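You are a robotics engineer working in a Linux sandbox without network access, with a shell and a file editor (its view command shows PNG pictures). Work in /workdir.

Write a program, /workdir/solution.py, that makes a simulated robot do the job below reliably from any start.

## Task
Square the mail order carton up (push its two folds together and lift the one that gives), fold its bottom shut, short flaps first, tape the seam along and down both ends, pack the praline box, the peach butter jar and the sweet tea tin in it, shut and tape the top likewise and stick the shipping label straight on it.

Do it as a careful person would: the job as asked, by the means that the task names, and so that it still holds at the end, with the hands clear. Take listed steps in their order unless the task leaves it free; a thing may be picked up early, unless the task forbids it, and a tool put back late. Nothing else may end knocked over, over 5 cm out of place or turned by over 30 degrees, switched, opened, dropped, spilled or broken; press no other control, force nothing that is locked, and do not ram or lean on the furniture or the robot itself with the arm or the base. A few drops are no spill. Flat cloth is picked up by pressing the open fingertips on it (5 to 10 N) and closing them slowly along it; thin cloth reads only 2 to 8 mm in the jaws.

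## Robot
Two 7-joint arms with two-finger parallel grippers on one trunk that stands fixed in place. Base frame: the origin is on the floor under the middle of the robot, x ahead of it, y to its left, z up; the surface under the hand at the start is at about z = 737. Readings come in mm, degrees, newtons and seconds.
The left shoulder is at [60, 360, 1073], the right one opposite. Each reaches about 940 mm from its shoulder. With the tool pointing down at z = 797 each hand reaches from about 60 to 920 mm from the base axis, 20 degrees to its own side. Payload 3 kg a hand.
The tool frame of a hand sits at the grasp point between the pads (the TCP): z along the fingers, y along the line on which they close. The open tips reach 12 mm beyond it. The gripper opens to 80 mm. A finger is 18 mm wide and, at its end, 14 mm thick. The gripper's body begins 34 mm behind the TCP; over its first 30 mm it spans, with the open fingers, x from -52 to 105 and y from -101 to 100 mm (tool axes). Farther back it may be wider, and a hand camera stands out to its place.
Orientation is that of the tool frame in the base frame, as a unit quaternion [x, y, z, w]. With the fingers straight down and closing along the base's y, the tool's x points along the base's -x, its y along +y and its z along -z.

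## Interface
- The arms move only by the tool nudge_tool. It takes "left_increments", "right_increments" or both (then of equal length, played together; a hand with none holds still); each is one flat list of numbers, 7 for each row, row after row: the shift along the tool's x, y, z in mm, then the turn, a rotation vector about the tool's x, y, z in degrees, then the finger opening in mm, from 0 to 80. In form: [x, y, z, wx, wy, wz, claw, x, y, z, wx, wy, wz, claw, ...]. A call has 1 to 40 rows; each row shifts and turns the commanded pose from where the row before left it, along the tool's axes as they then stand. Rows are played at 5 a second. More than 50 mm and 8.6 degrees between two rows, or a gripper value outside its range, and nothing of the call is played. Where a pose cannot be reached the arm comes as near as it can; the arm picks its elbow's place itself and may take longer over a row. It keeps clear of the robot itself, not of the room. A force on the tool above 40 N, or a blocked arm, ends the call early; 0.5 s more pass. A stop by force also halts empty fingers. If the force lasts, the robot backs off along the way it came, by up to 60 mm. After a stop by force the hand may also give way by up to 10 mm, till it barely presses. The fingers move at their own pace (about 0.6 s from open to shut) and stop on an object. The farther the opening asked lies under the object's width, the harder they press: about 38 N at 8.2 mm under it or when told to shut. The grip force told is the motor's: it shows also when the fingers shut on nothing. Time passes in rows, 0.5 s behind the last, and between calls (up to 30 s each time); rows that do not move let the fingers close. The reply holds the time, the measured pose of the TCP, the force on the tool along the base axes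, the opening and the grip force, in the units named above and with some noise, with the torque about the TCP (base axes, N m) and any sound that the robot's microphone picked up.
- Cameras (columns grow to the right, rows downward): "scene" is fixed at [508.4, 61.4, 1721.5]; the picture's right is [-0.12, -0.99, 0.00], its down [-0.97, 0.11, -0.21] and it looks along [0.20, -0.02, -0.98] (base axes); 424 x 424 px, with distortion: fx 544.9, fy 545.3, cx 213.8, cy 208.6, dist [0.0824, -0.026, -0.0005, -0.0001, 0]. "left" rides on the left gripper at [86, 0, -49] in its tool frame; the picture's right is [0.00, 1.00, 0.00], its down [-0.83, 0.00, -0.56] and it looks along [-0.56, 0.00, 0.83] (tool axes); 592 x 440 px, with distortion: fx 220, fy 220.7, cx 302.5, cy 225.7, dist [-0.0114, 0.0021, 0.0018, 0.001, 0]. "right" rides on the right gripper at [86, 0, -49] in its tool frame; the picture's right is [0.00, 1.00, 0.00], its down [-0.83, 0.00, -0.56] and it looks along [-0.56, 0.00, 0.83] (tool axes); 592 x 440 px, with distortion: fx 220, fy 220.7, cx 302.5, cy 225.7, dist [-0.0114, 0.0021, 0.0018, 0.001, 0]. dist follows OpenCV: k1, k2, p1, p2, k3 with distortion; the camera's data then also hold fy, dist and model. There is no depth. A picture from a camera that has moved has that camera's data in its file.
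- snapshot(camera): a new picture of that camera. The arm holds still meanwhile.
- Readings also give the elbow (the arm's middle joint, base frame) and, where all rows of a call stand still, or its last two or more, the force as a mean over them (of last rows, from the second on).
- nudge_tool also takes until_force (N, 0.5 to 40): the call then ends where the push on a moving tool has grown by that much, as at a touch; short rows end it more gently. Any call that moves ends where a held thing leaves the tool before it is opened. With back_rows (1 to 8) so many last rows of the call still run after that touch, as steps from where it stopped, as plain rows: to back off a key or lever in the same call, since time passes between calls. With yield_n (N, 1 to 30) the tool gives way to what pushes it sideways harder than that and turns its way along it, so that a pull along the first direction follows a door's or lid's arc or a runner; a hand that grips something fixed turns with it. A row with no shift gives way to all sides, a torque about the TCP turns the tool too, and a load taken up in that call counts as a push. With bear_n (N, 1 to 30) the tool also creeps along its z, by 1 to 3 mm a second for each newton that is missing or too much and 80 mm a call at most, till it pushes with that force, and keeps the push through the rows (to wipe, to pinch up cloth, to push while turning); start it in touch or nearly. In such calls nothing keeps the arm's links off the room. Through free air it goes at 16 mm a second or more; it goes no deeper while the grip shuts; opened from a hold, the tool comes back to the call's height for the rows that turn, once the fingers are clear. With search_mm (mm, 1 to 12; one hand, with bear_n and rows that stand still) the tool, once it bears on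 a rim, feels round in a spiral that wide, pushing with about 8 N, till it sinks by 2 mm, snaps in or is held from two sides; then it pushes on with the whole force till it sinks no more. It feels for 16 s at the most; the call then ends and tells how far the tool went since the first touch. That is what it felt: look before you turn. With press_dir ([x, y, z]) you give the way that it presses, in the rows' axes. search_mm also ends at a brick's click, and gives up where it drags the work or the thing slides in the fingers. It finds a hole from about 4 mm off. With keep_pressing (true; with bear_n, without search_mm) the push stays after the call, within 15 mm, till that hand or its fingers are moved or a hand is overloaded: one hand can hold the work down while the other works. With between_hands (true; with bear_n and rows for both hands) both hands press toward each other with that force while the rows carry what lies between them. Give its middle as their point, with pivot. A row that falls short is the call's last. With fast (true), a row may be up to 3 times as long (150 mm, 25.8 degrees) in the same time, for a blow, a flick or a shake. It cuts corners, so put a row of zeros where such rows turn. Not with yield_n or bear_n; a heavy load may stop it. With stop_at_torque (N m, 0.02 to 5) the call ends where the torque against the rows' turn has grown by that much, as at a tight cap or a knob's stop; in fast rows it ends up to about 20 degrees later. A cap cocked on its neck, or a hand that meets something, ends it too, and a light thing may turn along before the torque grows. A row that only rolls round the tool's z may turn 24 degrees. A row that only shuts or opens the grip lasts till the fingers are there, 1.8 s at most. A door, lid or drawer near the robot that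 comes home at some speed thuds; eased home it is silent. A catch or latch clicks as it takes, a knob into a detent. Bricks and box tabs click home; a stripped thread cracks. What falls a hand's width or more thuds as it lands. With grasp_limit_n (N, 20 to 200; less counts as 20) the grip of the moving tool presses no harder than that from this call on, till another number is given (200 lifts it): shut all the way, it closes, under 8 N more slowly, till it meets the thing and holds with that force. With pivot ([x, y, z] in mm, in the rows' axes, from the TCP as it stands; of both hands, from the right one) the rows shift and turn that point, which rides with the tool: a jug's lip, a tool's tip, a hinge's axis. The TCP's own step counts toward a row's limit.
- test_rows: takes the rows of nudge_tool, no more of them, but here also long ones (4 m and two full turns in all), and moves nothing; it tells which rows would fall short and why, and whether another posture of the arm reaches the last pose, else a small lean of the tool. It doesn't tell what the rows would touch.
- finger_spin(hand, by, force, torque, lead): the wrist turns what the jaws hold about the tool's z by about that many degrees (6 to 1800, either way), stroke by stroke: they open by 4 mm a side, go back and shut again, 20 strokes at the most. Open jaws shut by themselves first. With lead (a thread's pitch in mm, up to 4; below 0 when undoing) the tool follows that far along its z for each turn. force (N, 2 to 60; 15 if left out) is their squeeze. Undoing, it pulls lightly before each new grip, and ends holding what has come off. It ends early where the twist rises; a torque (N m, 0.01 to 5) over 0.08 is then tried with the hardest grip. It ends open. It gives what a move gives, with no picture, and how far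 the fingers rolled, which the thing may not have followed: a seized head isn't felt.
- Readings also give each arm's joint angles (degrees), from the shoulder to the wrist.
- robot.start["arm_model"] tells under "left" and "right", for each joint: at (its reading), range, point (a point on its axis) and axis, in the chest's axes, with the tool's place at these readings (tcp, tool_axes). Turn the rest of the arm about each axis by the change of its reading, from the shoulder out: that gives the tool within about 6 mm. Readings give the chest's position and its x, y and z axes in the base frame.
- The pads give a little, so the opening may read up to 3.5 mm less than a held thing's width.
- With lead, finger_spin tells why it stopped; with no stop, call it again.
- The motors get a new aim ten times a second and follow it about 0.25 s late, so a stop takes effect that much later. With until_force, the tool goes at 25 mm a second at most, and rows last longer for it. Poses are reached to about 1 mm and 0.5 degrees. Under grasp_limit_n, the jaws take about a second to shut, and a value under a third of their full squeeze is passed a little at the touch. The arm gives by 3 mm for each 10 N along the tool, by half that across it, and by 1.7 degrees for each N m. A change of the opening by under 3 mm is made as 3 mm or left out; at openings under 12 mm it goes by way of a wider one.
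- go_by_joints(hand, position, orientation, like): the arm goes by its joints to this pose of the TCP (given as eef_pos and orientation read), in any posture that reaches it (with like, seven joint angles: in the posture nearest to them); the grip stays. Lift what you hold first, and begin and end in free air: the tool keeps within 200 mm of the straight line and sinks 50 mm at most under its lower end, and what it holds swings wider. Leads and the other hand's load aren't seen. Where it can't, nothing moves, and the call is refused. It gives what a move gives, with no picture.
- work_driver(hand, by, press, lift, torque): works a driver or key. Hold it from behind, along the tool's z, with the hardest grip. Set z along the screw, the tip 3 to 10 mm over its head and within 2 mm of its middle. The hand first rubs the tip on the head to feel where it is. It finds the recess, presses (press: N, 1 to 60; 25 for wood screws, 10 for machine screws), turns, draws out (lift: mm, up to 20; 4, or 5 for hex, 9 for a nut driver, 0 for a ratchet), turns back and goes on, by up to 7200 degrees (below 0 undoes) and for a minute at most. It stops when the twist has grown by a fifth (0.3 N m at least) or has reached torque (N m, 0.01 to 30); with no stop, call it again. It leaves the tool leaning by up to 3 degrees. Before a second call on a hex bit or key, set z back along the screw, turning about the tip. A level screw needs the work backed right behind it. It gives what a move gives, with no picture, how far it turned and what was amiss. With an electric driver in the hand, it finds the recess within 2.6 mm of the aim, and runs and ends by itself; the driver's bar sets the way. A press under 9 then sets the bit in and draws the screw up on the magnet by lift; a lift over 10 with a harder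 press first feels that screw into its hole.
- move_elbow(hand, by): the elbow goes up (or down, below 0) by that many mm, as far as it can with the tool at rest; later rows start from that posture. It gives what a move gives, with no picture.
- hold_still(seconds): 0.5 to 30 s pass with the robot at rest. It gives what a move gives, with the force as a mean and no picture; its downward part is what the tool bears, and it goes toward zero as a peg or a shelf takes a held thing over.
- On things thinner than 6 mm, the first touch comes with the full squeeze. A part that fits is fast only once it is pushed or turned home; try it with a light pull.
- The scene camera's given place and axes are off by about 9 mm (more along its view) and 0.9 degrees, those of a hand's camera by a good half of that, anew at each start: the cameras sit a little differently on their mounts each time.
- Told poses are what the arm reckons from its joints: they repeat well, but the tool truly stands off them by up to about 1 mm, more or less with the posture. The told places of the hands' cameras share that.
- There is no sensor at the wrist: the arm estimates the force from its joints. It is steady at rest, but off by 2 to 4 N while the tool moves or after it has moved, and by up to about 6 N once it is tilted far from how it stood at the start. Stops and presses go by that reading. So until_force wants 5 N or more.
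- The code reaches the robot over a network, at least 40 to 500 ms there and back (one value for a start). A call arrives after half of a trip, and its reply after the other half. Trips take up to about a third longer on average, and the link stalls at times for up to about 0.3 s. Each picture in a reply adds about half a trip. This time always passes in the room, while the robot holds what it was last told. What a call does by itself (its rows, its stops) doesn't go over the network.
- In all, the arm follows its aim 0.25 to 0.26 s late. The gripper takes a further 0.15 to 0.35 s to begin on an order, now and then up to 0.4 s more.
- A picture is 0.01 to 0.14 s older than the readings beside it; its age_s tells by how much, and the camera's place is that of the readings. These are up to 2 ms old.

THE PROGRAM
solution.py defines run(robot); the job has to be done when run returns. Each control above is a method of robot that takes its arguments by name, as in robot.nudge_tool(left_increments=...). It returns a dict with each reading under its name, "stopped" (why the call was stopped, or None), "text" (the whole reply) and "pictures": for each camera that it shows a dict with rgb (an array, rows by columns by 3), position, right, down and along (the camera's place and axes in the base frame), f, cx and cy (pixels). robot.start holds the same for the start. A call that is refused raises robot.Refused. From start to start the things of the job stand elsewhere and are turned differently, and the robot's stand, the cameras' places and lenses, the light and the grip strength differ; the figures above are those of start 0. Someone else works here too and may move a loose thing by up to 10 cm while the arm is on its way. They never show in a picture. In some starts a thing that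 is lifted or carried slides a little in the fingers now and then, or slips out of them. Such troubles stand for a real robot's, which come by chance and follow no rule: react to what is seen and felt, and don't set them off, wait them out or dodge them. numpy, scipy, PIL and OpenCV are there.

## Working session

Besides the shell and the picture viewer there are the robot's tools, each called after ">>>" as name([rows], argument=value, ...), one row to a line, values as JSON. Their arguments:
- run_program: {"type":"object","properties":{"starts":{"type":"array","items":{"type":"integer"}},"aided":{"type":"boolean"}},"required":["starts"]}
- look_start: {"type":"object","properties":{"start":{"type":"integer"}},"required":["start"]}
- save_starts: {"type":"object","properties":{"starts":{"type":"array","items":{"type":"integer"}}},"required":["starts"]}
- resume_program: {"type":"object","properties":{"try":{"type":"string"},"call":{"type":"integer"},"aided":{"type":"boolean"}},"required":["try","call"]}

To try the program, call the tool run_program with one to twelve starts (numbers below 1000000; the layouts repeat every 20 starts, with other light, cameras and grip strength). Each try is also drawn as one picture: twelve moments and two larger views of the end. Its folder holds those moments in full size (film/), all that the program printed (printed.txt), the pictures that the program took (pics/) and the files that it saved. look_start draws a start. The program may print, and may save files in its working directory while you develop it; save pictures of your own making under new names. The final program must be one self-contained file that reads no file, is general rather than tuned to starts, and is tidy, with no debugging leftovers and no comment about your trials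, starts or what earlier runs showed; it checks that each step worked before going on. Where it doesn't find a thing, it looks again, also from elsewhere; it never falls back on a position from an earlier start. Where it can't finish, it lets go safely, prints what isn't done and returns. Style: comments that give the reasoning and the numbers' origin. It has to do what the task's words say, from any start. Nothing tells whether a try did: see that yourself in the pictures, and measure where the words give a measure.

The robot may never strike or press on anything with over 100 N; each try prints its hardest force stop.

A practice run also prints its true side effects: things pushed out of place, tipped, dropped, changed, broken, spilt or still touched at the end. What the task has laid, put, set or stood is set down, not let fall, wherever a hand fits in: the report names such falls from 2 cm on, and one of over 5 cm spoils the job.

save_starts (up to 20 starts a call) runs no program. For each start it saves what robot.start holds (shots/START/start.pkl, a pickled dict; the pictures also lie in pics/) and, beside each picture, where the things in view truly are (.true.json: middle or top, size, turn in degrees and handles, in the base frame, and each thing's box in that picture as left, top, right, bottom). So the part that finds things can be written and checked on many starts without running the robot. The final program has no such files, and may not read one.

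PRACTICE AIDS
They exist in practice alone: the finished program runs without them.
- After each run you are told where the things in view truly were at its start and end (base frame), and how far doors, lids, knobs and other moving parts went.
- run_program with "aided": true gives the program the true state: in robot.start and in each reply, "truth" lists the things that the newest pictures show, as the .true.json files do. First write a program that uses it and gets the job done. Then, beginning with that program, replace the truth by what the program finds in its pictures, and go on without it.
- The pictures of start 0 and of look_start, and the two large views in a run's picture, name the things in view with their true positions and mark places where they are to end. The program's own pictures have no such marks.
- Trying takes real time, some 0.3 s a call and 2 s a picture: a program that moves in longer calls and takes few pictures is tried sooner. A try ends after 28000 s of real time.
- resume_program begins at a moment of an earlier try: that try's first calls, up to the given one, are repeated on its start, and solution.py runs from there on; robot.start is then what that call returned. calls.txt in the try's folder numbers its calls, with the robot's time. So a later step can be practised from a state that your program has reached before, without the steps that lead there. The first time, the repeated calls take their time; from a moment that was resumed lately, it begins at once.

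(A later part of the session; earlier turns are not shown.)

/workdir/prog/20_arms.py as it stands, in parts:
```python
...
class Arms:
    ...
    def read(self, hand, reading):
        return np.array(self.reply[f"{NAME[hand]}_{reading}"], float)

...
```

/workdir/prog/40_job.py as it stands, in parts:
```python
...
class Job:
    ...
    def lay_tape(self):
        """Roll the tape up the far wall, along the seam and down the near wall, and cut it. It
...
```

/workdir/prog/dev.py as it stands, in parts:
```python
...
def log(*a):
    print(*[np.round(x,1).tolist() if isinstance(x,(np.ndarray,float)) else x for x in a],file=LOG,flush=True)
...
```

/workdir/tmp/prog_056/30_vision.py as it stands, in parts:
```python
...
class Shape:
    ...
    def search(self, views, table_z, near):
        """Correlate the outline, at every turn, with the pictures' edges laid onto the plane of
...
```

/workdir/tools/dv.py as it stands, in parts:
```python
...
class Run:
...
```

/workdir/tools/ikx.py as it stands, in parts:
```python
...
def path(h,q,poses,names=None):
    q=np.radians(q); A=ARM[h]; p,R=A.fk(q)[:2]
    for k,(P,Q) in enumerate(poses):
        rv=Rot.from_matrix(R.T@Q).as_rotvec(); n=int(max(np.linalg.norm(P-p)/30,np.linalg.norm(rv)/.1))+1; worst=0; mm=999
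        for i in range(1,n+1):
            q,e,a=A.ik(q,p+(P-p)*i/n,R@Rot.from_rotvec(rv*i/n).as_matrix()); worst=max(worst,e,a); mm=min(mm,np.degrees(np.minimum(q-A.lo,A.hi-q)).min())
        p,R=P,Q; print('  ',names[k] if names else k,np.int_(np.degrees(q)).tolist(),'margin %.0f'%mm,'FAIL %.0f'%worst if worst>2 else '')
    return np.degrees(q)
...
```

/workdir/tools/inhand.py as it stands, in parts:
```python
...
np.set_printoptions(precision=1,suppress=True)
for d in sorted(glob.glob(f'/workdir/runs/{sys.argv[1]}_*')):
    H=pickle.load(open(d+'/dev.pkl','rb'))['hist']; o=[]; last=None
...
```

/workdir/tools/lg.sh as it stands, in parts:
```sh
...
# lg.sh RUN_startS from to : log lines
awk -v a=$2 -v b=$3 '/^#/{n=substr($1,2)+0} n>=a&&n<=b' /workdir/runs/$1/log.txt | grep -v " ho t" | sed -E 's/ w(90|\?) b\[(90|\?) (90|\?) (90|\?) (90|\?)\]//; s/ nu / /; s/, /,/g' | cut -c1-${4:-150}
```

>>> run_program(starts=[83,84,87,88,89,92,94,95,96,97], aided=true)

```text
start 83: the program ran to its end; ended at 642 s after 297 calls; force stops 0; side effects: mo pralines was dropped, not set down; praline box was let fall 18 cm into its place; picture: runs/059_start83/film.png
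truly, at the start (base frame, mm): mail order carton middle [730.0, 55.0, 740.0], turned -87.0 degrees; praline box middle [730.0, 305.0, 758.0], turned 59.0 degrees; mail order carton inside top [686.0, 52.0, 812.0], turned -87.0 degrees; peach butter jar middle [663.0, -269.0, 771.0], turned -77.0 degrees; sweet tea tin middle [623.0, 329.0, 772.0], turned -46.0 degrees; shipping label middle [829.0, 265.0, 813.0], turned -87.0 degrees; mail order carton back bottom flap middle [652.0, -90.0, 749.0], turned to 0.0 degrees (shut 90.0, open 0.0); mail order carton back wall middle [738.0, -85.0, 749.0], turned to 178.0 degrees (shut 90.0, open 0.0); mail order carton back top flap middle [824.0, -80.0, 749.0], turned to 0.0 degrees (shut 90.0, open 0.0); mail order carton front bottom flap middle [644.0, 50.0, 740.0], turned to 0.0 degrees (shut 90.0, open 0.0); mail order carton left bottom flap middle [646.0, 80.0, 746.0], turned to 0.0 degrees (shut 90.0, open 0.0); red tape gun middle [805.0, -328.0, 767.0], turned 13.0 degrees; mail order carton left wall middle [729.0, 85.0, 746.0], turned to 2.0 degrees (shut 90.0, open 0.0); mail order carton front top flap middle [816.0, 59.0, 740.0], turned to 0.0 degrees (shut 90.0, open 0.0); label feeder middle [860.0, 267.0, 776.0], turned -87.0 degrees; mail order carton left top flap middle [811.0, 89.0, 746.0], turned to 0.0 degrees (shut 90.0, open 0.0)
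truly, at the end (base frame, mm): mail order carton middle [670.0, -67.0, 791.0], turned 173.0 degrees; praline box middle [750.0, 334.0, 758.0], turned -180.0 degrees; mail order carton inside top [679.0, 4.0, 746.0], turned 173.0 degrees; sweet tea tin middle [623.0, 329.0, 772.0], turned -46.0 degrees; shipping label middle [829.0, 265.0, 813.0], turned -87.0 degrees; mail order carton front top flap middle [666.0, -100.0, 856.0], turned to -65.9 degrees (shut 90.0, open 0.0); mail order carton right top flap middle [549.0, 21.0, 858.0], turned to -54.6 degrees (shut 90.0, open 0.0); mail order carton left top flap middle [780.0, -9.0, 873.0], turned to 0.5 degrees (shut 90.0, open 0.0); mail order carton right wall middle [578.0, 17.0, 791.0], turned to 89.9 degrees (shut 90.0, open 0.0); label feeder middle [860.0, 267.0, 776.0], turned -87.0 degrees; mail order carton back top flap middle [693.0, 108.0, 856.0], turned to -66.3 degrees (shut 90.0, open 0.0); mail order carton front bottom flap middle [674.0, -32.0, 740.0], turned to 90.1 degrees (shut 90.0, open 0.0); red tape gun middle [804.0, -325.0, 767.0], turned 13.0 degrees; mail order carton right bottom flap middle [614.0, 13.0, 744.0], turned to 89.8 degrees (shut 90.0, open 0.0); mail order carton left wall middle [780.0, -9.0, 791.0], turned to 89.9 degrees (shut 90.0, open 0.0); mail order carton left bottom flap middle [745.0, -5.0, 744.0], turned to 89.8 degrees (shut 90.0, open 0.0)
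truly, parts that move: mail order carton back bottom flap turns from 90 (shut) to 0 (open) degrees: 0 at the start, -1.5 to 90.3 on the way, 90.1 at the end; mail order carton back wall turns from 90 (shut) to 0 (open) degrees: 178 at the start, 45.5 to 178 on the way, 90.1 at the end; mail order carton back top flap turns from 90 (shut) to 0 (open) degrees: 0 at the start, -116 to 1.8 on the way, -66.3 at the end; mail order carton front bottom flap turns from 90 (shut) to 0 (open) degrees: 0 at the start, -1.5 to 90.3 on the way, 90.1 at the end; mail order carton left bottom flap turns from 90 (shut) to 0 (open) degrees: 0 at the start, 0 to 100.9 on the way, 89.8 at the end; mail order carton left wall turns from 90 (shut) to 0 (open) degrees: 2 at the start, 2 to 134.5 on the way, 89.9 at the end; mail order carton front top flap turns from 90 (shut) to 0 (open) degrees: 0 at the start, -116 to 1.8 on the way, -65.9 at the end; mail order carton left top flap turns from 90 (shut) to 0 (open) degrees: 0 at the start, -1.3 to 3.7 on the way, 0.5 at the end
Trying to pack the goods: the left hand cannot get there.
Trying to pack the goods: the left hand cannot get there.
Trying to pack the goods: the left hand cannot get there.
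Trying to pack the goods: the left hand cannot get there.

start 84: the program ran to its end; ended at 1087 s after 482 calls; force stops 0; side effects: none; picture: runs/059_start84/film.png
truly, at the start (base frame, mm): mail order carton middle [676.0, 11.0, 749.0], turned -72.0 degrees; praline box middle [616.0, 284.0, 768.0], turned 143.0 degrees; mail order carton inside top [634.0, -3.0, 821.0], turned -72.0 degrees; peach butter jar middle [633.0, -285.0, 781.0], turned -60.0 degrees; sweet tea tin middle [613.0, 180.0, 781.0], turned -162.0 degrees; shipping label middle [749.0, 266.0, 823.0], turned -74.0 degrees; mail order carton back bottom flap middle [637.0, -149.0, 758.0], turned to 0.0 degrees (shut 90.0, open 0.0); mail order carton back wall middle [719.0, -123.0, 758.0], turned to 178.0 degrees (shut 90.0, open 0.0); red tape gun middle [744.0, -413.0, 777.0], turned 9.0 degrees; mail order carton left bottom flap middle [589.0, 14.0, 756.0], turned to 0.0 degrees (shut 90.0, open 0.0); label feeder middle [779.0, 274.0, 785.0], turned -74.0 degrees; mail order carton back top flap middle [801.0, -96.0, 758.0], turned to 0.0 degrees (shut 90.0, open 0.0); mail order carton left wall middle [667.0, 39.0, 756.0], turned to 2.0 degrees (shut 90.0, open 0.0); mail order carton front bottom flap middle [594.0, -16.0, 749.0], turned to 0.0 degrees (shut 90.0, open 0.0); mail order carton left top flap middle [745.0, 64.0, 756.0], turned to 0.0 degrees (shut 90.0, open 0.0); mail order carton front top flap middle [758.0, 37.0, 749.0], turned to 0.0 degrees (shut 90.0, open 0.0)
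truly, at the end (base frame, mm): mail order carton middle [637.0, -81.0, 800.0], turned -175.0 degrees; shipping label middle [628.0, -41.0, 853.0], turned -84.0 degrees; mail order carton back top flap middle [626.0, 26.0, 850.0], turned to 90.3 degrees (shut 90.0, open 0.0); mail order carton front top flap middle [633.0, -46.0, 850.0], turned to 90.2 degrees (shut 90.0, open 0.0); mail order carton right top flap middle [564.0, -16.0, 847.0], turned to 89.9 degrees (shut 90.0, open 0.0); mail order carton back wall middle [623.0, 62.0, 800.0], turned to 90.2 degrees (shut 90.0, open 0.0); mail order carton left top flap middle [696.0, -4.0, 847.0], turned to 89.9 degrees (shut 90.0, open 0.0); mail order carton right wall middle [528.0, -19.0, 800.0], turned to 89.8 degrees (shut 90.0, open 0.0); mail order carton left wall middle [731.0, 0.0, 800.0], turned to 89.8 degrees (shut 90.0, open 0.0); label feeder middle [779.0, 274.0, 785.0], turned -74.0 degrees; red tape gun middle [745.0, -411.0, 777.0], turned 9.0 degrees
truly, parts that move: mail order carton back bottom flap turns from 90 (shut) to 0 (open) degrees: 0 at the start, -2.7 to 90.3 on the way, 90 at the end; mail order carton back wall turns from 90 (shut) to 0 (open) degrees: 178 at the start, 47 to 178 on the way, 90.2 at the end; mail order carton left bottom flap turns from 90 (shut) to 0 (open) degrees: 0 at the start, 0 to 102.1 on the way, 89.7 at the end; mail order carton back top flap turns from 90 (shut) to 0 (open) degrees: 0 at the start, -115.8 to 90.4 on the way, 90.3 at the end; mail order carton left wall turns from 90 (shut) to 0 (open) degrees: 2 at the start, 2 to 133 on the way, 89.8 at the end; mail order carton front bottom flap turns from 90 (shut) to 0 (open) degrees: 0 at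 the start, -1.5 to 90.3 on the way, 90 at the end; mail order carton left top flap turns from 90 (shut) to 0 (open) degrees: 0 at the start, -8.7 to 100.4 on the way, 89.9 at the end; mail order carton front top flap turns from 90 (shut) to 0 (open) degrees: 0 at the start, -115.5 to 90.3 on the way, 90.2 at the end

start 87: the program ran to its end; ended at 146 s after 84 calls; force stops 0; side effects: none; picture: runs/059_start87/film.png
truly, at the start (base frame, mm): mail order carton middle [677.0, 137.0, 749.0], turned -83.0 degrees; praline box middle [666.0, 416.0, 767.0], turned 90.0 degrees; mail order carton inside top [633.0, 132.0, 821.0], turned -83.0 degrees; peach butter jar middle [632.0, -191.0, 780.0], turned -73.0 degrees; sweet tea tin middle [574.0, 354.0, 781.0], turned 162.0 degrees; shipping label middle [762.0, 354.0, 822.0], turned -83.0 degrees; mail order carton back bottom flap middle [609.0, -12.0, 758.0], turned to 0.0 degrees (shut 90.0, open 0.0); mail order carton back wall middle [694.0, -2.0, 758.0], turned to 178.0 degrees (shut 90.0, open 0.0); mail order carton front bottom flap middle [592.0, 127.0, 749.0], turned to 0.0 degrees (shut 90.0, open 0.0); mail order carton left bottom flap middle [592.0, 157.0, 755.0], turned to 0.0 degrees (shut 90.0, open 0.0); mail order carton back top flap middle [780.0, 9.0, 758.0], turned to 0.0 degrees (shut 90.0, open 0.0); mail order carton left wall middle [674.0, 167.0, 755.0], turned to 2.0 degrees (shut 90.0, open 0.0); mail order carton front top flap middle [763.0, 147.0, 749.0], turned to 0.0 degrees (shut 90.0, open 0.0); mail order carton left top flap middle [756.0, 177.0, 755.0], turned to 0.0 degrees (shut 90.0, open 0.0); red tape gun middle [777.0, -240.0,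 776.0], turned 17.0 degrees; label feeder middle [793.0, 358.0, 785.0], turned -83.0 degrees
truly, at the end (base frame, mm): mail order carton middle [623.0, 32.0, 749.0], turned -92.0 degrees; praline box middle [666.0, 416.0, 767.0], turned 90.0 degrees; mail order carton inside top [578.0, 33.0, 821.0], turned -92.0 degrees; peach butter jar middle [650.0, -359.0, 780.0], turned -73.0 degrees; sweet tea tin middle [574.0, 354.0, 781.0], turned 162.0 degrees; shipping label middle [762.0, 354.0, 822.0], turned -83.0 degrees; mail order carton back bottom flap middle [532.0, -97.0, 799.0], turned to 0.0 degrees (shut 90.0, open 0.0); mail order carton back wall middle [618.0, -100.0, 799.0], turned to 160.7 degrees (shut 90.0, open 0.0); mail order carton right bottom flap middle [535.0, -132.0, 772.0], turned to -0.0 degrees (shut 90.0, open 0.0); mail order carton right wall middle [617.0, -135.0, 772.0], turned to 19.3 degrees (shut 90.0, open 0.0); mail order carton left bottom flap middle [542.0, 69.0, 776.0], turned to 0.0 degrees (shut 90.0, open 0.0); mail order carton back top flap middle [704.0, -103.0, 799.0], turned to 0.0 degrees (shut 90.0, open 0.0); mail order carton right top flap middle [699.0, -138.0, 772.0], turned to -0.0 degrees (shut 90.0, open 0.0); mail order carton left wall middle [624.0, 66.0, 776.0], turned to 19.3 degrees (shut 90.0, open 0.0); mail order carton front bottom flap middle [537.0, 35.0, 749.0], turned to 0.1 degrees (shut 90.0, open 0.0); mail order carton left top flap middle [706.0, 63.0, 776.0], turned to 0.0 degrees (shut 90.0, open 0.0)
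truly, parts that move: mail order carton back bottom flap turns from 90 (shut) to 0 (open) degrees: 0 at the start, 0 to 0 on the way, 0 at the end; mail order carton back wall turns from 90 (shut) to 0 (open) degrees: 178 at the start, 125.8 to 178 on the way, 160.7 at the end; mail order carton front bottom flap turns from 90 (shut) to 0 (open) degrees: 0 at the start, 0 to 0.1 on the way, 0.1 at the end; mail order carton left bottom flap turns from 90 (shut) to 0 (open) degrees: 0 at the start, 0 to 0 on the way, 0 at the end; mail order carton back top flap turns from 90 (shut) to 0 (open) degrees: 0 at the start, 0 to 0 on the way, 0 at the end; mail order carton left wall turns from 90 (shut) to 0 (open) degrees: 2 at the start, 2 to 54.2 on the way, 19.3 at the end; mail order carton front top flap turns from 90 (shut) to 0 (open) degrees: 0 at the start, 0 to 0 on the way, 0 at the end; mail order carton left top flap turns from 90 (shut) to 0 (open) degrees: 0 at the start, 0 to 0 on the way, 0 at the end
Trying to square it up: the left hand cannot get there.
Trying to square it up: the left hand cannot get there.
Trying to square it up: the left hand cannot get there.
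Trying to square it up: the left hand cannot get there.

start 88: the program ran to its end; ended at 998 s after 515 calls; force stops 1, the hardest at 40 N; side effects: none; picture: runs/059_start88/film.png
truly, at the start (base frame, mm): mail order carton middle [706.0, -15.0, 750.0], turned -92.0 degrees; praline box middle [689.0, 283.0, 768.0], turned -7.0 degrees; mail order carton inside top [661.0, -14.0, 821.0], turned -92.0 degrees; peach butter jar middle [621.0, -304.0, 781.0], turned -63.0 degrees; sweet tea tin middle [682.0, 153.0, 781.0], turned 124.0 degrees; shipping label middle [830.0, 188.0, 823.0], turned -88.0 degrees; mail order carton back bottom flap middle [614.0, -152.0, 758.0], turned to 0.0 degrees (shut 90.0, open 0.0); mail order carton back wall middle [701.0, -155.0, 758.0], turned to 178.0 degrees (shut 90.0, open 0.0); mail order carton left bottom flap middle [624.0, 18.0, 756.0], turned to 0.0 degrees (shut 90.0, open 0.0); mail order carton front bottom flap middle [619.0, -12.0, 750.0], turned to 0.0 degrees (shut 90.0, open 0.0); mail order carton left wall middle [707.0, 15.0, 756.0], turned to 2.0 degrees (shut 90.0, open 0.0); label feeder middle [861.0, 189.0, 785.0], turned -88.0 degrees; mail order carton back top flap middle [787.0, -158.0, 758.0], turned to 0.0 degrees (shut 90.0, open 0.0); red tape gun middle [714.0, -440.0, 777.0], turned -1.0 degrees; mail order carton left top flap middle [789.0, 12.0, 756.0], turned to 0.0 degrees (shut 90.0, open 0.0); mail order carton front top flap middle [792.0, -18.0, 750.0], turned to 0.0 degrees (shut 90.0, open 0.0)
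truly, at the end (base frame, mm): mail order carton middle [629.0, -96.0, 800.0], turned 177.0 degrees; shipping label middle [627.0, -57.0, 853.0], turned -93.0 degrees; mail order carton front top flap middle [631.0, -61.0, 851.0], turned to 90.3 degrees (shut 90.0, open 0.0); mail order carton back top flap middle [635.0, 11.0, 851.0], turned to 90.3 degrees (shut 90.0, open 0.0); mail order carton right top flap middle [567.0, -21.0, 847.0], turned to 89.9 degrees (shut 90.0, open 0.0); mail order carton back wall middle [637.0, 47.0, 800.0], turned to 90.2 degrees (shut 90.0, open 0.0); mail order carton left top flap middle [699.0, -29.0, 847.0], turned to 89.9 degrees (shut 90.0, open 0.0); mail order carton right wall middle [531.0, -18.0, 800.0], turned to 89.8 degrees (shut 90.0, open 0.0); mail order carton left wall middle [735.0, -31.0, 800.0], turned to 89.8 degrees (shut 90.0, open 0.0); label feeder middle [861.0, 189.0, 785.0], turned -88.0 degrees; red tape gun middle [715.0, -439.0, 777.0], turned 0.0 degrees
truly, parts that move: mail order carton back bottom flap turns from 90 (shut) to 0 (open) degrees: 0 at the start, -3.7 to 90.3 on the way, 90 at the end; mail order carton back wall turns from 90 (shut) to 0 (open) degrees: 178 at the start, 45 to 178 on the way, 90.2 at the end; mail order carton left bottom flap turns from 90 (shut) to 0 (open) degrees: 0 at the start, 0 to 102.4 on the way, 89.7 at the end; mail order carton front bottom flap turns from 90 (shut) to 0 (open) degrees: 0 at the start, -1.5 to 90.3 on the way, 90 at the end; mail order carton left wall turns from 90 (shut) to 0 (open) degrees: 2 at the start, 2 to 135 on the way, 89.8 at the end; mail order carton back top flap turns from 90 (shut) to 0 (open) degrees: 0 at the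 start, -113.7 to 90.5 on the way, 90.3 at the end; mail order carton left top flap turns from 90 (shut) to 0 (open) degrees: 0 at the start, -9.5 to 101.7 on the way, 89.9 at the end; mail order carton front top flap turns from 90 (shut) to 0 (open) degrees: 0 at the start, -115.4 to 90.3 on the way, 90.3 at the end
Trying to open the carton: stopped in row 16 (right hand): the force on the tool passed its limit at 40 N (the readings are from after the stop); the commanded pose is now the measured one.

start 89: the program ran to its end; ended at 1174 s after 559 calls; force stops 4, the hardest at 111 N; side effects: none; picture: runs/059_start89/film.png
truly, at the start (base frame, mm): mail order carton middle [658.0, -44.0, 737.0], turned -80.0 degrees; praline box middle [661.0, 230.0, 755.0], turned 129.0 degrees; mail order carton inside top [614.0, -52.0, 809.0], turned -80.0 degrees; peach butter jar middle [564.0, -373.0, 768.0], turned -75.0 degrees; sweet tea tin middle [656.0, 125.0, 769.0], turned 102.0 degrees; shipping label middle [800.0, 130.0, 810.0], turned -52.0 degrees; mail order carton back bottom flap middle [598.0, -197.0, 746.0], turned to 0.0 degrees (shut 90.0, open 0.0); mail order carton back wall middle [683.0, -182.0, 746.0], turned to 178.0 degrees (shut 90.0, open 0.0); mail order carton back top flap middle [768.0, -167.0, 746.0], turned to 0.0 degrees (shut 90.0, open 0.0); mail order carton left bottom flap middle [571.0, -29.0, 743.0], turned to 0.0 degrees (shut 90.0, open 0.0); mail order carton front bottom flap middle [573.0, -60.0, 737.0], turned to 0.0 degrees (shut 90.0, open 0.0); red tape gun middle [775.0, -469.0, 764.0], turned -8.0 degrees; mail order carton left wall middle [653.0, -15.0, 743.0], turned to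 2.0 degrees (shut 90.0, open 0.0); mail order carton left top flap middle [734.0, 0.0, 743.0], turned to 0.0 degrees (shut 90.0, open 0.0); mail order carton front top flap middle [743.0, -29.0, 737.0], turned to 0.0 degrees (shut 90.0, open 0.0); label feeder middle [825.0, 149.0, 773.0], turned -52.0 degrees
truly, at the end (base frame, mm): mail order carton middle [602.0, -114.0, 788.0], turned 180.0 degrees; shipping label middle [800.0, 130.0, 810.0], turned -52.0 degrees; mail order carton back top flap middle [601.0, -6.0, 838.0], turned to 90.3 degrees (shut 90.0, open 0.0); mail order carton front top flap middle [602.0, -78.0, 838.0], turned to 90.2 degrees (shut 90.0, open 0.0); mail order carton right top flap middle [535.0, -41.0, 834.0], turned to 89.9 degrees (shut 90.0, open 0.0); mail order carton back wall middle [601.0, 30.0, 788.0], turned to 90.3 degrees (shut 90.0, open 0.0); mail order carton right wall middle [500.0, -41.0, 788.0], turned to 89.7 degrees (shut 90.0, open 0.0); mail order carton left top flap middle [668.0, -42.0, 834.0], turned to 89.9 degrees (shut 90.0, open 0.0); mail order carton back bottom flap middle [601.0, -6.0, 737.0], turned to 90.0 degrees (shut 90.0, open 0.0); mail order carton left wall middle [703.0, -42.0, 788.0], turned to 89.7 degrees (shut 90.0, open 0.0); label feeder middle [825.0, 149.0, 773.0], turned -52.0 degrees; red tape gun middle [774.0, -466.0, 764.0], turned -8.0 degrees
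truly, parts that move: mail order carton back bottom flap turns from 90 (shut) to 0 (open) degrees: 0 at the start, -1.5 to 90.3 on the way, 90 at the end; mail order carton back wall turns from 90 (shut) to 0 (open) degrees: 178 at the start, 45 to 178 on the way, 90.3 at the end; mail order carton back top flap turns from 90 (shut) to 0 (open) degrees: 0 at the start, -115.2 to 90.4 on the way, 90.3 at the end; mail order carton left bottom flap turns from 90 (shut) to 0 (open) degrees: 0 at the start, 0 to 101.2 on the way, 89.7 at the end; mail order carton front bottom flap turns from 90 (shut) to 0 (open) degrees: 0 at the start, -0.7 to 90.2 on the way, 90 at the end; mail order carton left wall turns from 90 (shut) to 0 (open) degrees: 2 at the start, 2 to 135 on the way, 89.7 at the end; mail order carton left top flap turns from 90 (shut) to 0 (open) degrees: 0 at the start, -9.4 to 101 on the way, 89.9 at the end; mail order carton front top flap turns from 90 (shut) to 0 (open) degrees: 0 at the start, -114.2 to 90.3 on the way, 90.2 at the end
Trying to pack the goods: it has slipped out of the left hand.
Trying to stick the label on: stopped in row 10 (left hand): the force on the tool passed its limit at 83 N (the readings are from after the stop); the commanded pose is now the measured one.
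Trying to stick the label on: stopped in row 10 (left hand): the force on the tool passed its limit at 110 N (the readings are from after the stop); the commanded pose is now the measured one.
Trying to stick the label on: stopped in row 10 (left hand): the force on the tool passed its limit at 111 N (the readings are from after the stop); the commanded pose is now the measured one.
Trying to stick the label on: stopped in row 10 (left hand): the force on the tool passed its limit at 74 N (the readings are from after the stop); the commanded pose is now the measured one.

start 92: the program ran to its end; ended at 560 s after 306 calls; force stops 0; side effects: none; picture: runs/059_start92/film.png
truly, at the start (base frame, mm): mail order carton middle [716.0, -35.0, 736.0], turned -86.0 degrees; praline box middle [690.0, 268.0, 754.0], turned 178.0 degrees; mail order carton inside top [671.0, -38.0, 808.0], turned -86.0 degrees; peach butter jar middle [651.0, -360.0, 768.0], turned -76.0 degrees; sweet tea tin middle [652.0, 171.0, 768.0], turned -172.0 degrees; shipping label middle [812.0, 176.0, 810.0], turned -86.0 degrees; mail order carton back bottom flap middle [638.0, -180.0, 745.0], turned to 0.0 degrees (shut 90.0, open 0.0); label feeder middle [843.0, 178.0, 772.0], turned -86.0 degrees; mail order carton left bottom flap middle [631.0, -10.0, 743.0], turned to 0.0 degrees (shut 90.0, open 0.0); mail order carton back wall middle [724.0, -175.0, 745.0], turned to 178.0 degrees (shut 90.0, open 0.0); mail order carton left wall middle [714.0, -5.0, 743.0], turned to 2.0 degrees (shut 90.0, open 0.0); mail order carton front bottom flap middle [629.0, -41.0, 736.0], turned to 0.0 degrees (shut 90.0, open 0.0); mail order carton back top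 flap middle [811.0, -169.0, 745.0], turned to 0.0 degrees (shut 90.0, open 0.0); red tape gun middle [794.0, -417.0, 763.0], turned 14.0 degrees; mail order carton left top flap middle [796.0, 0.0, 743.0], turned to 0.0 degrees (shut 90.0, open 0.0); mail order carton front top flap middle [802.0, -30.0, 736.0], turned to 0.0 degrees (shut 90.0, open 0.0)
truly, at the end (base frame, mm): mail order carton middle [676.0, -110.0, 856.0], turned 4.0 degrees; praline box middle [707.0, 335.0, 754.0], turned 178.0 degrees; mail order carton inside top [672.0, -38.0, 901.0], turned 4.0 degrees; peach butter jar middle [631.0, -527.0, 768.0], turned -77.0 degrees; sweet tea tin middle [595.0, 222.0, 768.0], turned -172.0 degrees; shipping label middle [812.0, 176.0, 810.0], turned -86.0 degrees; red tape gun middle [586.0, -67.0, 953.0], turned -41.0 degrees; mail order carton back bottom flap middle [670.0, 4.0, 926.0], turned to 57.3 degrees (shut 90.0, open 0.0); mail order carton front bottom flap middle [674.0, -76.0, 917.0], turned to 73.4 degrees (shut 90.0, open 0.0); mail order carton left bottom flap middle [606.0, -43.0, 904.0], turned to 88.6 degrees (shut 90.0, open 0.0); mail order carton back wall middle [668.0, 34.0, 856.0], turned to 90.4 degrees (shut 90.0, open 0.0); mail order carton left wall middle [570.0, -45.0, 856.0], turned to 89.6 degrees (shut 90.0, open 0.0); mail order carton right bottom flap middle [738.0, -33.0, 904.0], turned to 88.4 degrees (shut 90.0, open 0.0); mail order carton back top flap middle [668.0, 34.0, 770.0], turned to 0.3 degrees (shut 90.0, open 0.0); mail order carton front top flap middle [676.0, -109.0, 770.0], turned to 1.7 degrees (shut 90.0, open 0.0); mail order carton right wall middle [774.0, -31.0, 856.0], turned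 to 89.6 degrees (shut 90.0, open 0.0)
truly, parts that move: mail order carton back bottom flap turns from 90 (shut) to 0 (open) degrees: 0 at the start, -1.6 to 90.4 on the way, 57.3 at the end; mail order carton left bottom flap turns from 90 (shut) to 0 (open) degrees: 0 at the start, 0 to 100.6 on the way, 88.6 at the end; mail order carton back wall turns from 90 (shut) to 0 (open) degrees: 178 at the start, 45 to 178 on the way, 90.4 at the end; mail order carton left wall turns from 90 (shut) to 0 (open) degrees: 2 at the start, 2 to 135 on the way, 89.6 at the end; mail order carton front bottom flap turns from 90 (shut) to 0 (open) degrees: 0 at the start, -1.5 to 90.3 on the way, 73.4 at the end; mail order carton back top flap turns from 90 (shut) to 0 (open) degrees: 0 at the start, -0.5 to 7.7 on the way, 0.3 at the end; mail order carton left top flap turns from 90 (shut) to 0 (open) degrees: 0 at the start, 0 to 0.2 on the way, 0.1 at the end; mail order carton front top flap turns from 90 (shut) to 0 (open) degrees: 0 at the start, -0.2 to 2.2 on the way, 1.7 at the end
Trying to tape the bottom: it has slipped out of the right hand.
Trying to tape the bottom: the tape gun cannot be found.
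Trying to tape the bottom: the tape gun cannot be found.
Trying to tape the bottom: the tape gun cannot be found.

start 94: the program ran to its end; ended at 985 s after 501 calls; force stops 0; side effects: praline box was let fall 2 cm into its place; picture: runs/059_start94/film.png
truly, at the start (base frame, mm): mail order carton middle [703.0, -62.0, 744.0], turned -75.0 degrees; praline box middle [714.0, 126.0, 762.0], turned -33.0 degrees; mail order carton inside top [660.0, -73.0, 816.0], turned -75.0 degrees; peach butter jar middle [614.0, -316.0, 775.0], turned -82.0 degrees; sweet tea tin middle [607.0, 182.0, 776.0], turned 131.0 degrees; shipping label middle [858.0, 198.0, 817.0], turned -122.0 degrees; mail order carton back bottom flap middle [656.0, -219.0, 753.0], turned to 0.0 degrees (shut 90.0, open 0.0); mail order carton back wall middle [740.0, -197.0, 753.0], turned to 178.0 degrees (shut 90.0, open 0.0); mail order carton front bottom flap middle [620.0, -84.0, 744.0], turned to 0.0 degrees (shut 90.0, open 0.0); mail order carton left bottom flap middle [616.0, -54.0, 750.0], turned to 0.0 degrees (shut 90.0, open 0.0); mail order carton left wall middle [696.0, -33.0, 750.0], turned to 2.0 degrees (shut 90.0, open 0.0); red tape gun middle [703.0, -464.0, 771.0], turned 0.0 degrees; mail order carton back top flap middle [823.0, -175.0, 753.0], turned to 0.0 degrees (shut 90.0, open 0.0); mail order carton left top flap middle [775.0, -11.0, 750.0], turned to 0.0 degrees (shut 90.0, open 0.0); mail order carton front top flap middle [787.0, -39.0, 744.0], turned to 0.0 degrees (shut 90.0, open 0.0); label feeder middle [884.0, 181.0, 780.0], turned -122.0 degrees
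truly, at the end (base frame, mm): mail order carton middle [637.0, -114.0, 795.0], turned 174.0 degrees; shipping label middle [642.0, -74.0, 847.0], turned -97.0 degrees; mail order carton front top flap middle [641.0, -78.0, 845.0], turned to 90.3 degrees (shut 90.0, open 0.0); mail order carton back top flap middle [649.0, -6.0, 845.0], turned to 90.3 degrees (shut 90.0, open 0.0); mail order carton right top flap middle [579.0, -35.0, 842.0], turned to 89.9 degrees (shut 90.0, open 0.0); mail order carton back wall middle [653.0, 29.0, 795.0], turned to 90.1 degrees (shut 90.0, open 0.0); mail order carton left top flap middle [711.0, -49.0, 842.0], turned to 89.9 degrees (shut 90.0, open 0.0); mail order carton right wall middle [544.0, -31.0, 795.0], turned to 89.9 degrees (shut 90.0, open 0.0); mail order carton left wall middle [746.0, -53.0, 795.0], turned to 89.9 degrees (shut 90.0, open 0.0); label feeder middle [884.0, 181.0, 780.0], turned -122.0 degrees; red tape gun middle [704.0, -461.0, 771.0], turned 0.0 degrees
truly, parts that move: mail order carton back bottom flap turns from 90 (shut) to 0 (open) degrees: 0 at the start, -1.5 to 90.3 on the way, 90 at the end; mail order carton back wall turns from 90 (shut) to 0 (open) degrees: 178 at the start, 45 to 178 on the way, 90.1 at the end; mail order carton front bottom flap turns from 90 (shut) to 0 (open) degrees: 0 at the start, -0.8 to 90.3 on the way, 90 at the end; mail order carton left bottom flap turns from 90 (shut) to 0 (open) degrees: 0 at the start, 0 to 100.4 on the way, 89.7 at the end; mail order carton left wall turns from 90 (shut) to 0 (open) degrees: 2 at the start, 2 to 135 on the way, 89.9 at the end; mail order carton back top flap turns from 90 (shut) to 0 (open) degrees: 0 at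 the start, -115 to 90.4 on the way, 90.3 at the end; mail order carton left top flap turns from 90 (shut) to 0 (open) degrees: 0 at the start, -8.9 to 99.8 on the way, 89.9 at the end; mail order carton front top flap turns from 90 (shut) to 0 (open) degrees: 0 at the start, -115.7 to 90.3 on the way, 90.3 at the end

start 95: the program ran to its end; ended at 1060 s after 462 calls; force stops 0; side effects: none; picture: runs/059_start95/film.png
truly, at the start (base frame, mm): mail order carton middle [741.0, 34.0, 747.0], turned -94.0 degrees; praline box middle [756.0, 222.0, 766.0], turned 118.0 degrees; mail order carton inside top [697.0, 37.0, 819.0], turned -94.0 degrees; peach butter jar middle [735.0, -243.0, 779.0], turned -81.0 degrees; sweet tea tin middle [748.0, 338.0, 779.0], turned -155.0 degrees; shipping label middle [847.0, 235.0, 821.0], turned -89.0 degrees; mail order carton back bottom flap middle [646.0, -100.0, 756.0], turned to 0.0 degrees (shut 90.0, open 0.0); mail order carton right bottom flap middle [648.0, -130.0, 750.0], turned to -0.0 degrees (shut 90.0, open 0.0); mail order carton left bottom flap middle [661.0, 69.0, 754.0], turned to 0.0 degrees (shut 90.0, open 0.0); mail order carton back wall middle [732.0, -105.0, 756.0], turned to 178.0 degrees (shut 90.0, open 0.0); mail order carton front bottom flap middle [655.0, 40.0, 747.0], turned to 0.0 degrees (shut 90.0, open 0.0); mail order carton left wall middle [743.0, 64.0, 754.0], turned to 2.0 degrees (shut 90.0, open 0.0)
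truly, at the end (base frame, mm): mail order carton middle [697.0, -85.0, 798.0], turned 177.0 degrees; shipping label middle [694.0, -46.0, 851.0], turned -93.0 degrees; mail order carton back top flap middle [702.0, 23.0, 849.0], turned to 90.3 degrees (shut 90.0, open 0.0); mail order carton front top flap middle [699.0, -49.0, 849.0], turned to 90.2 degrees (shut 90.0, open 0.0); mail order carton right top flap middle [634.0, -10.0, 845.0], turned to 89.9 degrees (shut 90.0, open 0.0); mail order carton back wall middle [704.0, 59.0, 798.0], turned to 90.2 degrees (shut 90.0, open 0.0); mail order carton left top flap middle [767.0, -16.0, 845.0], turned to 89.9 degrees (shut 90.0, open 0.0); mail order carton right wall middle [599.0, -8.0, 798.0], turned to 89.8 degrees (shut 90.0, open 0.0); mail order carton left wall middle [802.0, -18.0, 798.0], turned to 89.8 degrees (shut 90.0, open 0.0); label feeder middle [878.0, 235.0, 783.0], turned -89.0 degrees; red tape gun middle [913.0, -359.0, 775.0], turned 9.0 degrees
truly, parts that move: mail order carton back bottom flap turns from 90 (shut) to 0 (open) degrees: 0 at the start, -1.5 to 90.3 on the way, 90 at the end; mail order carton right bottom flap turns from 90 (shut) to 0 (open) degrees: -0 at the start, -0 to 98.5 on the way, 89.7 at the end; mail order carton left bottom flap turns from 90 (shut) to 0 (open) degrees: 0 at the start, 0 to 98.7 on the way, 89.7 at the end; mail order carton back wall turns from 90 (shut) to 0 (open) degrees: 178 at the start, 45 to 178 on the way, 90.2 at the end; mail order carton front bottom flap turns from 90 (shut) to 0 (open) degrees: 0 at the start, -1.5 to 90.3 on the way, 90 at the end; mail order carton left wall turns from 90 (shut) to 0 (open) degrees: 2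 at the start, 2 to 135 on the way, 89.8 at the end; mail order carton left top flap turns from 90 (shut) to 0 (open) degrees: 0 at the start, -8.4 to 98.5 on the way, 89.9 at the end; mail order carton right wall turns from 90 (shut) to 0 (open) degrees: 2 at the start, 2 to 91.2 on the way, 89.8 at the end

start 96: the program ran to its end; ended at 606 s after 337 calls; force stops 0; side effects: mo gun on the floor; picture: runs/059_start96/film.png
truly, at the start (base frame, mm): mail order carton middle [703.0, -125.0, 752.0], turned -77.0 degrees; praline box middle [720.0, 155.0, 770.0], turned -20.0 degrees; mail order carton inside top [659.0, -135.0, 823.0], turned -77.0 degrees; peach butter jar middle [678.0, -417.0, 783.0], turned -68.0 degrees; sweet tea tin middle [720.0, 44.0, 783.0], turned -114.0 degrees; shipping label middle [912.0, 72.0, 825.0], turned -64.0 degrees; mail order carton back bottom flap middle [649.0, -281.0, 760.0], turned to 0.0 degrees (shut 90.0, open 0.0); mail order carton back wall middle [733.0, -262.0, 760.0], turned to 178.0 degrees (shut 90.0, open 0.0); mail order carton front bottom flap middle [619.0, -144.0, 752.0], turned to 0.0 degrees (shut 90.0, open 0.0); mail order carton left bottom flap middle [616.0, -114.0, 758.0], turned to 0.0 degrees (shut 90.0, open 0.0); mail order carton left wall middle [696.0, -96.0, 758.0], turned to 2.0 degrees (shut 90.0, open 0.0); mail order carton back top flap middle [818.0, -243.0, 760.0], turned to 0.0 degrees (shut 90.0, open 0.0); mail order carton left top flap middle [777.0, -78.0, 758.0], turned to 0.0 degrees (shut 90.0, open 0.0); red tape gun middle [734.0, -556.0, 779.0], turned -5.0 degrees
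truly, at the end (base frame, mm): mail order carton middle [682.0, -140.0, 871.0], turned -8.0 degrees; praline box middle [687.0, 182.0, 770.0], turned -21.0 degrees; mail order carton inside top [693.0, -69.0, 916.0], turned -8.0 degrees; peach butter jar middle [621.0, -477.0, 783.0], turned -68.0 degrees; sweet tea tin middle [813.0, 200.0, 783.0], turned -114.0 degrees; shipping label middle [912.0, 72.0, 825.0], turned -64.0 degrees; mail order carton front bottom flap middle [686.0, -112.0, 944.0], turned to 51.8 degrees (shut 90.0, open 0.0); mail order carton back bottom flap middle [700.0, -25.0, 944.0], turned to 51.9 degrees (shut 90.0, open 0.0); mail order carton left bottom flap middle [628.0, -59.0, 920.0], turned to 87.2 degrees (shut 90.0, open 0.0); mail order carton back wall middle [704.0, 2.0, 871.0], turned to 90.5 degrees (shut 90.0, open 0.0); mail order carton left wall middle [592.0, -54.0, 871.0], turned to 89.5 degrees (shut 90.0, open 0.0); mail order carton right bottom flap middle [759.0, -78.0, 920.0], turned to 87.2 degrees (shut 90.0, open 0.0); mail order carton front top flap middle [683.0, -139.0, 785.0], turned to 1.4 degrees (shut 90.0, open 0.0); mail order carton back top flap middle [704.0, 2.0, 785.0], turned to -0.0 degrees (shut 90.0, open 0.0); mail order carton left top flap middle [593.0, -54.0, 789.0], turned to 0.2 degrees (shut 90.0, open 0.0)
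truly, parts that move: mail order carton back bottom flap turns from 90 (shut) to 0 (open) degrees: 0 at the start, -1.5 to 90.3 on the way, 51.9 at the end; mail order carton back wall turns from 90 (shut) to 0 (open) degrees: 178 at the start, 45 to 178 on the way, 90.5 at the end; mail order carton front bottom flap turns from 90 (shut) to 0 (open) degrees: 0 at the start, -1.5 to 90.3 on the way, 51.8 at the end; mail order carton left bottom flap turns from 90 (shut) to 0 (open) degrees: 0 at the start, 0 to 102.4 on the way, 87.2 at the end; mail order carton left wall turns from 90 (shut) to 0 (open) degrees: 2 at the start, 2 to 135 on the way, 89.5 at the end; mail order carton back top flap turns from 90 (shut) to 0 (open) degrees: 0 at the start, -0.5 to 8.8 on the way, -0 at the end; mail order carton left top flap turns from 90 (shut) to 0 (open) degrees: 0 at the start, 0 to 0.3 on the way, 0.2 at the end; mail order carton front top flap turns from 90 (shut) to 0 (open) degrees: 0 at the start, -0.2 to 2.5 on the way, 1.4 at the end
Trying to make room for the carton: it has slipped out of the left hand.
Trying to tape the bottom: it has slipped out of the right hand.
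Trying to tape the bottom: the tape gun cannot be found.
Trying to tape the bottom: the tape gun cannot be found.
Trying to tape the bottom: the tape gun cannot be found.

start 97: the program ran to its end; ended at 770 s after 357 calls; force stops 0; side effects: mo carton left top is still touched; picture: runs/059_start97/film.png
truly, at the start (base frame, mm): mail order carton middle [698.0, -83.0, 745.0], turned -91.0 degrees; praline box middle [693.0, 197.0, 763.0], turned -124.0 degrees; mail order carton inside top [654.0, -82.0, 816.0], turned -91.0 degrees; peach butter jar middle [627.0, -370.0, 776.0], turned -78.0 degrees; sweet tea tin middle [593.0, 98.0, 776.0], turned -79.0 degrees; shipping label middle [837.0, 99.0, 818.0], turned -94.0 degrees; mail order carton back bottom flap middle [611.0, -222.0, 753.0], turned to 0.0 degrees (shut 90.0, open 0.0); mail order carton back wall middle [697.0, -223.0, 753.0], turned to 178.0 degrees (shut 90.0, open 0.0); mail order carton back top flap middle [783.0, -224.0, 753.0], turned to 0.0 degrees (shut 90.0, open 0.0); mail order carton front bottom flap middle [612.0, -82.0, 745.0], turned to 0.0 degrees (shut 90.0, open 0.0); mail order carton left bottom flap middle [616.0, -52.0, 751.0], turned to 0.0 degrees (shut 90.0, open 0.0); red tape gun middle [718.0, -502.0, 772.0], turned -5.0 degrees; mail order carton left wall middle [699.0, -53.0, 751.0], turned to 2.0 degrees (shut 90.0, open 0.0); carton leaflet middle [927.0, -214.0, 875.0], turned -89.0 degrees; label feeder middle [868.0, 97.0, 780.0], turned -94.0 degrees; mail order carton front top flap middle [785.0, -84.0, 745.0], turned to 0.0 degrees (shut 90.0, open 0.0)
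truly, at the end (base frame, mm): mail order carton middle [614.0, -129.0, 795.0], turned 175.0 degrees; praline box middle [655.0, -62.0, 770.0], turned 175.0 degrees; mail order carton inside top [621.0, -58.0, 751.0], turned 175.0 degrees; peach butter jar middle [561.0, -84.0, 783.0], turned 96.0 degrees; sweet tea tin middle [565.0, -20.0, 783.0], turned -6.0 degrees; shipping label middle [837.0, 99.0, 818.0], turned -94.0 degrees; mail order carton back top flap middle [630.0, 47.0, 860.0], turned to -66.0 degrees (shut 90.0, open 0.0); mail order carton right top flap middle [523.0, -49.0, 877.0], turned to 5.8 degrees (shut 90.0, open 0.0); mail order carton back wall middle [627.0, 14.0, 795.0], turned to 90.2 degrees (shut 90.0, open 0.0); mail order carton left top flap middle [729.0, -67.0, 877.0], turned to -10.9 degrees (shut 90.0, open 0.0); mail order carton left wall middle [722.0, -66.0, 795.0], turned to 89.8 degrees (shut 90.0, open 0.0); mail order carton front top flap middle [611.0, -162.0, 860.0], turned to -66.4 degrees (shut 90.0, open 0.0); mail order carton back bottom flap middle [624.0, -21.0, 745.0], turned to 90.0 degrees (shut 90.0, open 0.0); mail order carton left bottom flap middle [686.0, -63.0, 748.0], turned to 89.7 degrees (shut 90.0, open 0.0); mail order carton right wall middle [519.0, -48.0, 795.0], turned to 89.8 degrees (shut 90.0, open 0.0); mail order carton front bottom flap middle [617.0, -93.0, 745.0], turned to 90.0 degrees (shut 90.0, open 0.0)
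truly, parts that move: mail order carton back bottom flap turns from 90 (shut) to 0 (open) degrees: 0 at the start, -1.5 to 90.3 on the way, 90 at the end; mail order carton back wall turns from 90 (shut) to 0 (open) degrees: 178 at the start, 45 to 178 on the way, 90.2 at the end; mail order carton back top flap turns from 90 (shut) to 0 (open) degrees: 0 at the start, -115.5 to 8.5 on the way, -66 at the end; mail order carton front bottom flap turns from 90 (shut) to 0 (open) degrees: 0 at the start, -1.1 to 90.3 on the way, 90 at the end; mail order carton left bottom flap turns from 90 (shut) to 0 (open) degrees: 0 at the start, 0 to 100.6 on the way, 89.7 at the end; mail order carton left wall turns from 90 (shut) to 0 (open) degrees: 2 at the start, 2 to 135 on the way, 89.8 at the end; mail order carton front top flap turns from 90 (shut) to 0 (open) degrees: 0 at the start, -116.1 to 1.7 on the way, -66.4 at the end; mail order carton left top flap turns from 90 (shut) to 0 (open) degrees: 0 at the start, -10.9 to 4.7 on the way, -10.9 at the end
Trying to fold the short top flaps: the right hand cannot get there.
Trying to fold the short top flaps: the right hand cannot get there.
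Trying to fold the short top flaps: the right hand cannot get there.
Trying to fold the short top flaps: the right hand cannot get there.
```

```bash
cd /workdir && export OMP_NUM_THREADS=1 && cp -r prog tmp/prog_059 && cat > tools/rep.py <<'E'
"""rep.py RUN: short report of each start"""
import sys,glob,re,pickle,numpy as np
for d in sorted(glob.glob(f'/workdir/runs/{sys.argv[1]}_*'),key=lambda d:int(d.split('start')[1])):
    L=open(d+'/log.txt').read().splitlines(); seen=set()
    print('---',d.split('start')[-1],[l for l in L if l.startswith('==')][-1][3:60],'tape',[min(eval(l[l.rindex('['):])) for l in L if 'TAPE' in l],'skew',[l.split()[1] for l in L if 'SKEW' in l])
    for l in L:
        if l.startswith('!!') and not re.search('shipping label|fold_|crease|hold_shut|stick_label|put_down|lay_tape.*moved',l): o=l.replace(', ',',').replace('.0,',',')[3:]
        elif 'TROUBLE' in l: o=re.sub(r"'g:\d+', |'(move|call):\d+'|'",'',l[11:])
        else: continue
        if o not in seen: print('  ',o[:170])
        seen.add(o)
E
python tools/rep.py 059; python - <<'E'
import sys; sys.path.insert(0,'/workdir/tools')
from dv import *
for s in (83,87,97):
    H=Run(f'059_start{s}').hist
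    for a,h in zip(H,H[1:]):
        k=[k for k in h[3] if 'out of reach' in k]
        if k: n=k[0].split()[0]; print(s,h[:2],k[0],str(h[3][k[0]])[:200],np.int_(h[3][n+'_joint angles'])); break
E
```

```text
--- 83 FAILED Trouble('the left hand cannot get there') ['back_o tape [0.76] skew []
   Trouble(the left hand cannot get there) [pack:1628, pack_good:1612, ]
   Trouble(the left hand cannot get there) [recover:993, back_off:981, ]
   Trouble(the left hand cannot get there) [recover:993, back_off:987, ]
--- 84 DONE tape [0.83, 0.82] skew ['-0.5']
--- 87 FAILED Trouble('the left hand cannot get there') ['back_o tape [] skew []
   Trouble(the left hand cannot get there) [square_carton:1242, ]
   Trouble(the left hand cannot get there) [recover:993, back_off:989, ]
--- 88 DONE tape [0.86, 0.87] skew ['-2.3']
   Trouble(stopped in row 16 (right hand): the force on the tool passed its limit at 40 N (the readings are from after the [open_carton:1219, ]
   286 turn_over:1585 sweet tea tin moved [-12,1,8.0] tilt 18
   288 turn_over:1587 sweet tea tin moved [10,-2,-8.0] tilt 0
--- 89 GAVE UP stick the label on tape [0.82, 0.85] skew []
   Slipped(it has slipped out of the left hand) [pack:1628, pack_good:1612, , ]
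   Trouble(stopped in row 10 (left hand): the force on the tool passed its limit at 83 N (the readings are from after the  [stick_label:1669, peel_label:1643, ]
   Trouble(stopped in row 10 (left hand): the force on the tool passed its limit at 110 N (the readings are from after the [stick_label:1669, peel_label:1643, ]
   Trouble(stopped in row 10 (left hand): the force on the tool passed its limit at 111 N (the readings are from after the [stick_label:1669, peel_label:1643, ]
   Trouble(stopped in row 10 (left hand): the force on the tool passed its limit at 74 N (the readings are from after the  [stick_label:1669, peel_label:1643, ]
--- 92 GAVE UP tape the bottom tape [] skew []
   62 take:1061 praline box moved [23,-52,0.0] tilt 0
   203 tape:1482 red tape gun in hand [7.2,-0.3,17.9] tilt 0
   226 lay_tape:1538 red tape gun in hand [0.2,23.6,-2.9] tilt 96
   Slipped(it has slipped out of the right hand) [tape:1485, lay_tape:1539, , ]
   230 back_off:987 red tape gun moved [0,-3,3.0] tilt 163
   Trouble(the tape gun cannot be found) [recover:1001, seek:941]
--- 94 DONE tape [0.76, 0.76] skew ['-2.1']
--- 95 DONE tape [0.88, 0.89] skew ['-2.7']
   61 open_carton:1208 praline box moved [-79,33,0.0] tilt 0
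--- 96 GAVE UP tape the bottom tape [] skew []
   Slipped(it has slipped out of the left hand) [make_room:1102, clear_spot:1131, set_aside:1174, , ]
   232 tape:1482 red tape gun in hand [5.2,-0.7,17.5] tilt 1
   255 lay_tape:1538 red tape gun in hand [2.7,24,-1.2] tilt 95
   Slipped(it has slipped out of the right hand) [tape:1485, lay_tape:1539, , ]
   Trouble(the tape gun cannot be found) [recover:1001, seek:941]
--- 97 FAILED Trouble('the right hand cannot get there') ['back_ tape [0.84] skew []
   Trouble(the right hand cannot get there) [fold_short_top_flaps:1426, fold_near_top_flap:1418, ]
   Trouble(the right hand cannot get there) [recover:993, back_off:987, ]
83 (285, 'pack_good:1612') left hand out of reach, approached as far as the arm can row 20 (row 20: joint 7 at its end (1 is at the shoulder); short by 0.0 mm and 6.0 degrees) [ 53  60 -76  99  82  75 118]
87 (70, 'square_carton:1242') left hand out of reach, approached as far as the arm can row 31 (row 31: joint 1, 5 at its end (1 is at the shoulder); short by 7.0 mm and 3.0 degrees) [ 163  -65 -128  144 -163  107 -114]
97 (349, 'fold_near_top_flap:1418') right hand out of reach, approached as far as the arm can row 17 (row 17: joint 3, 6 at its end (1 is at the shoulder); short by 8.0 mm and 2.0 degrees) [-141  -28  164  104 -154  -32   99]
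```

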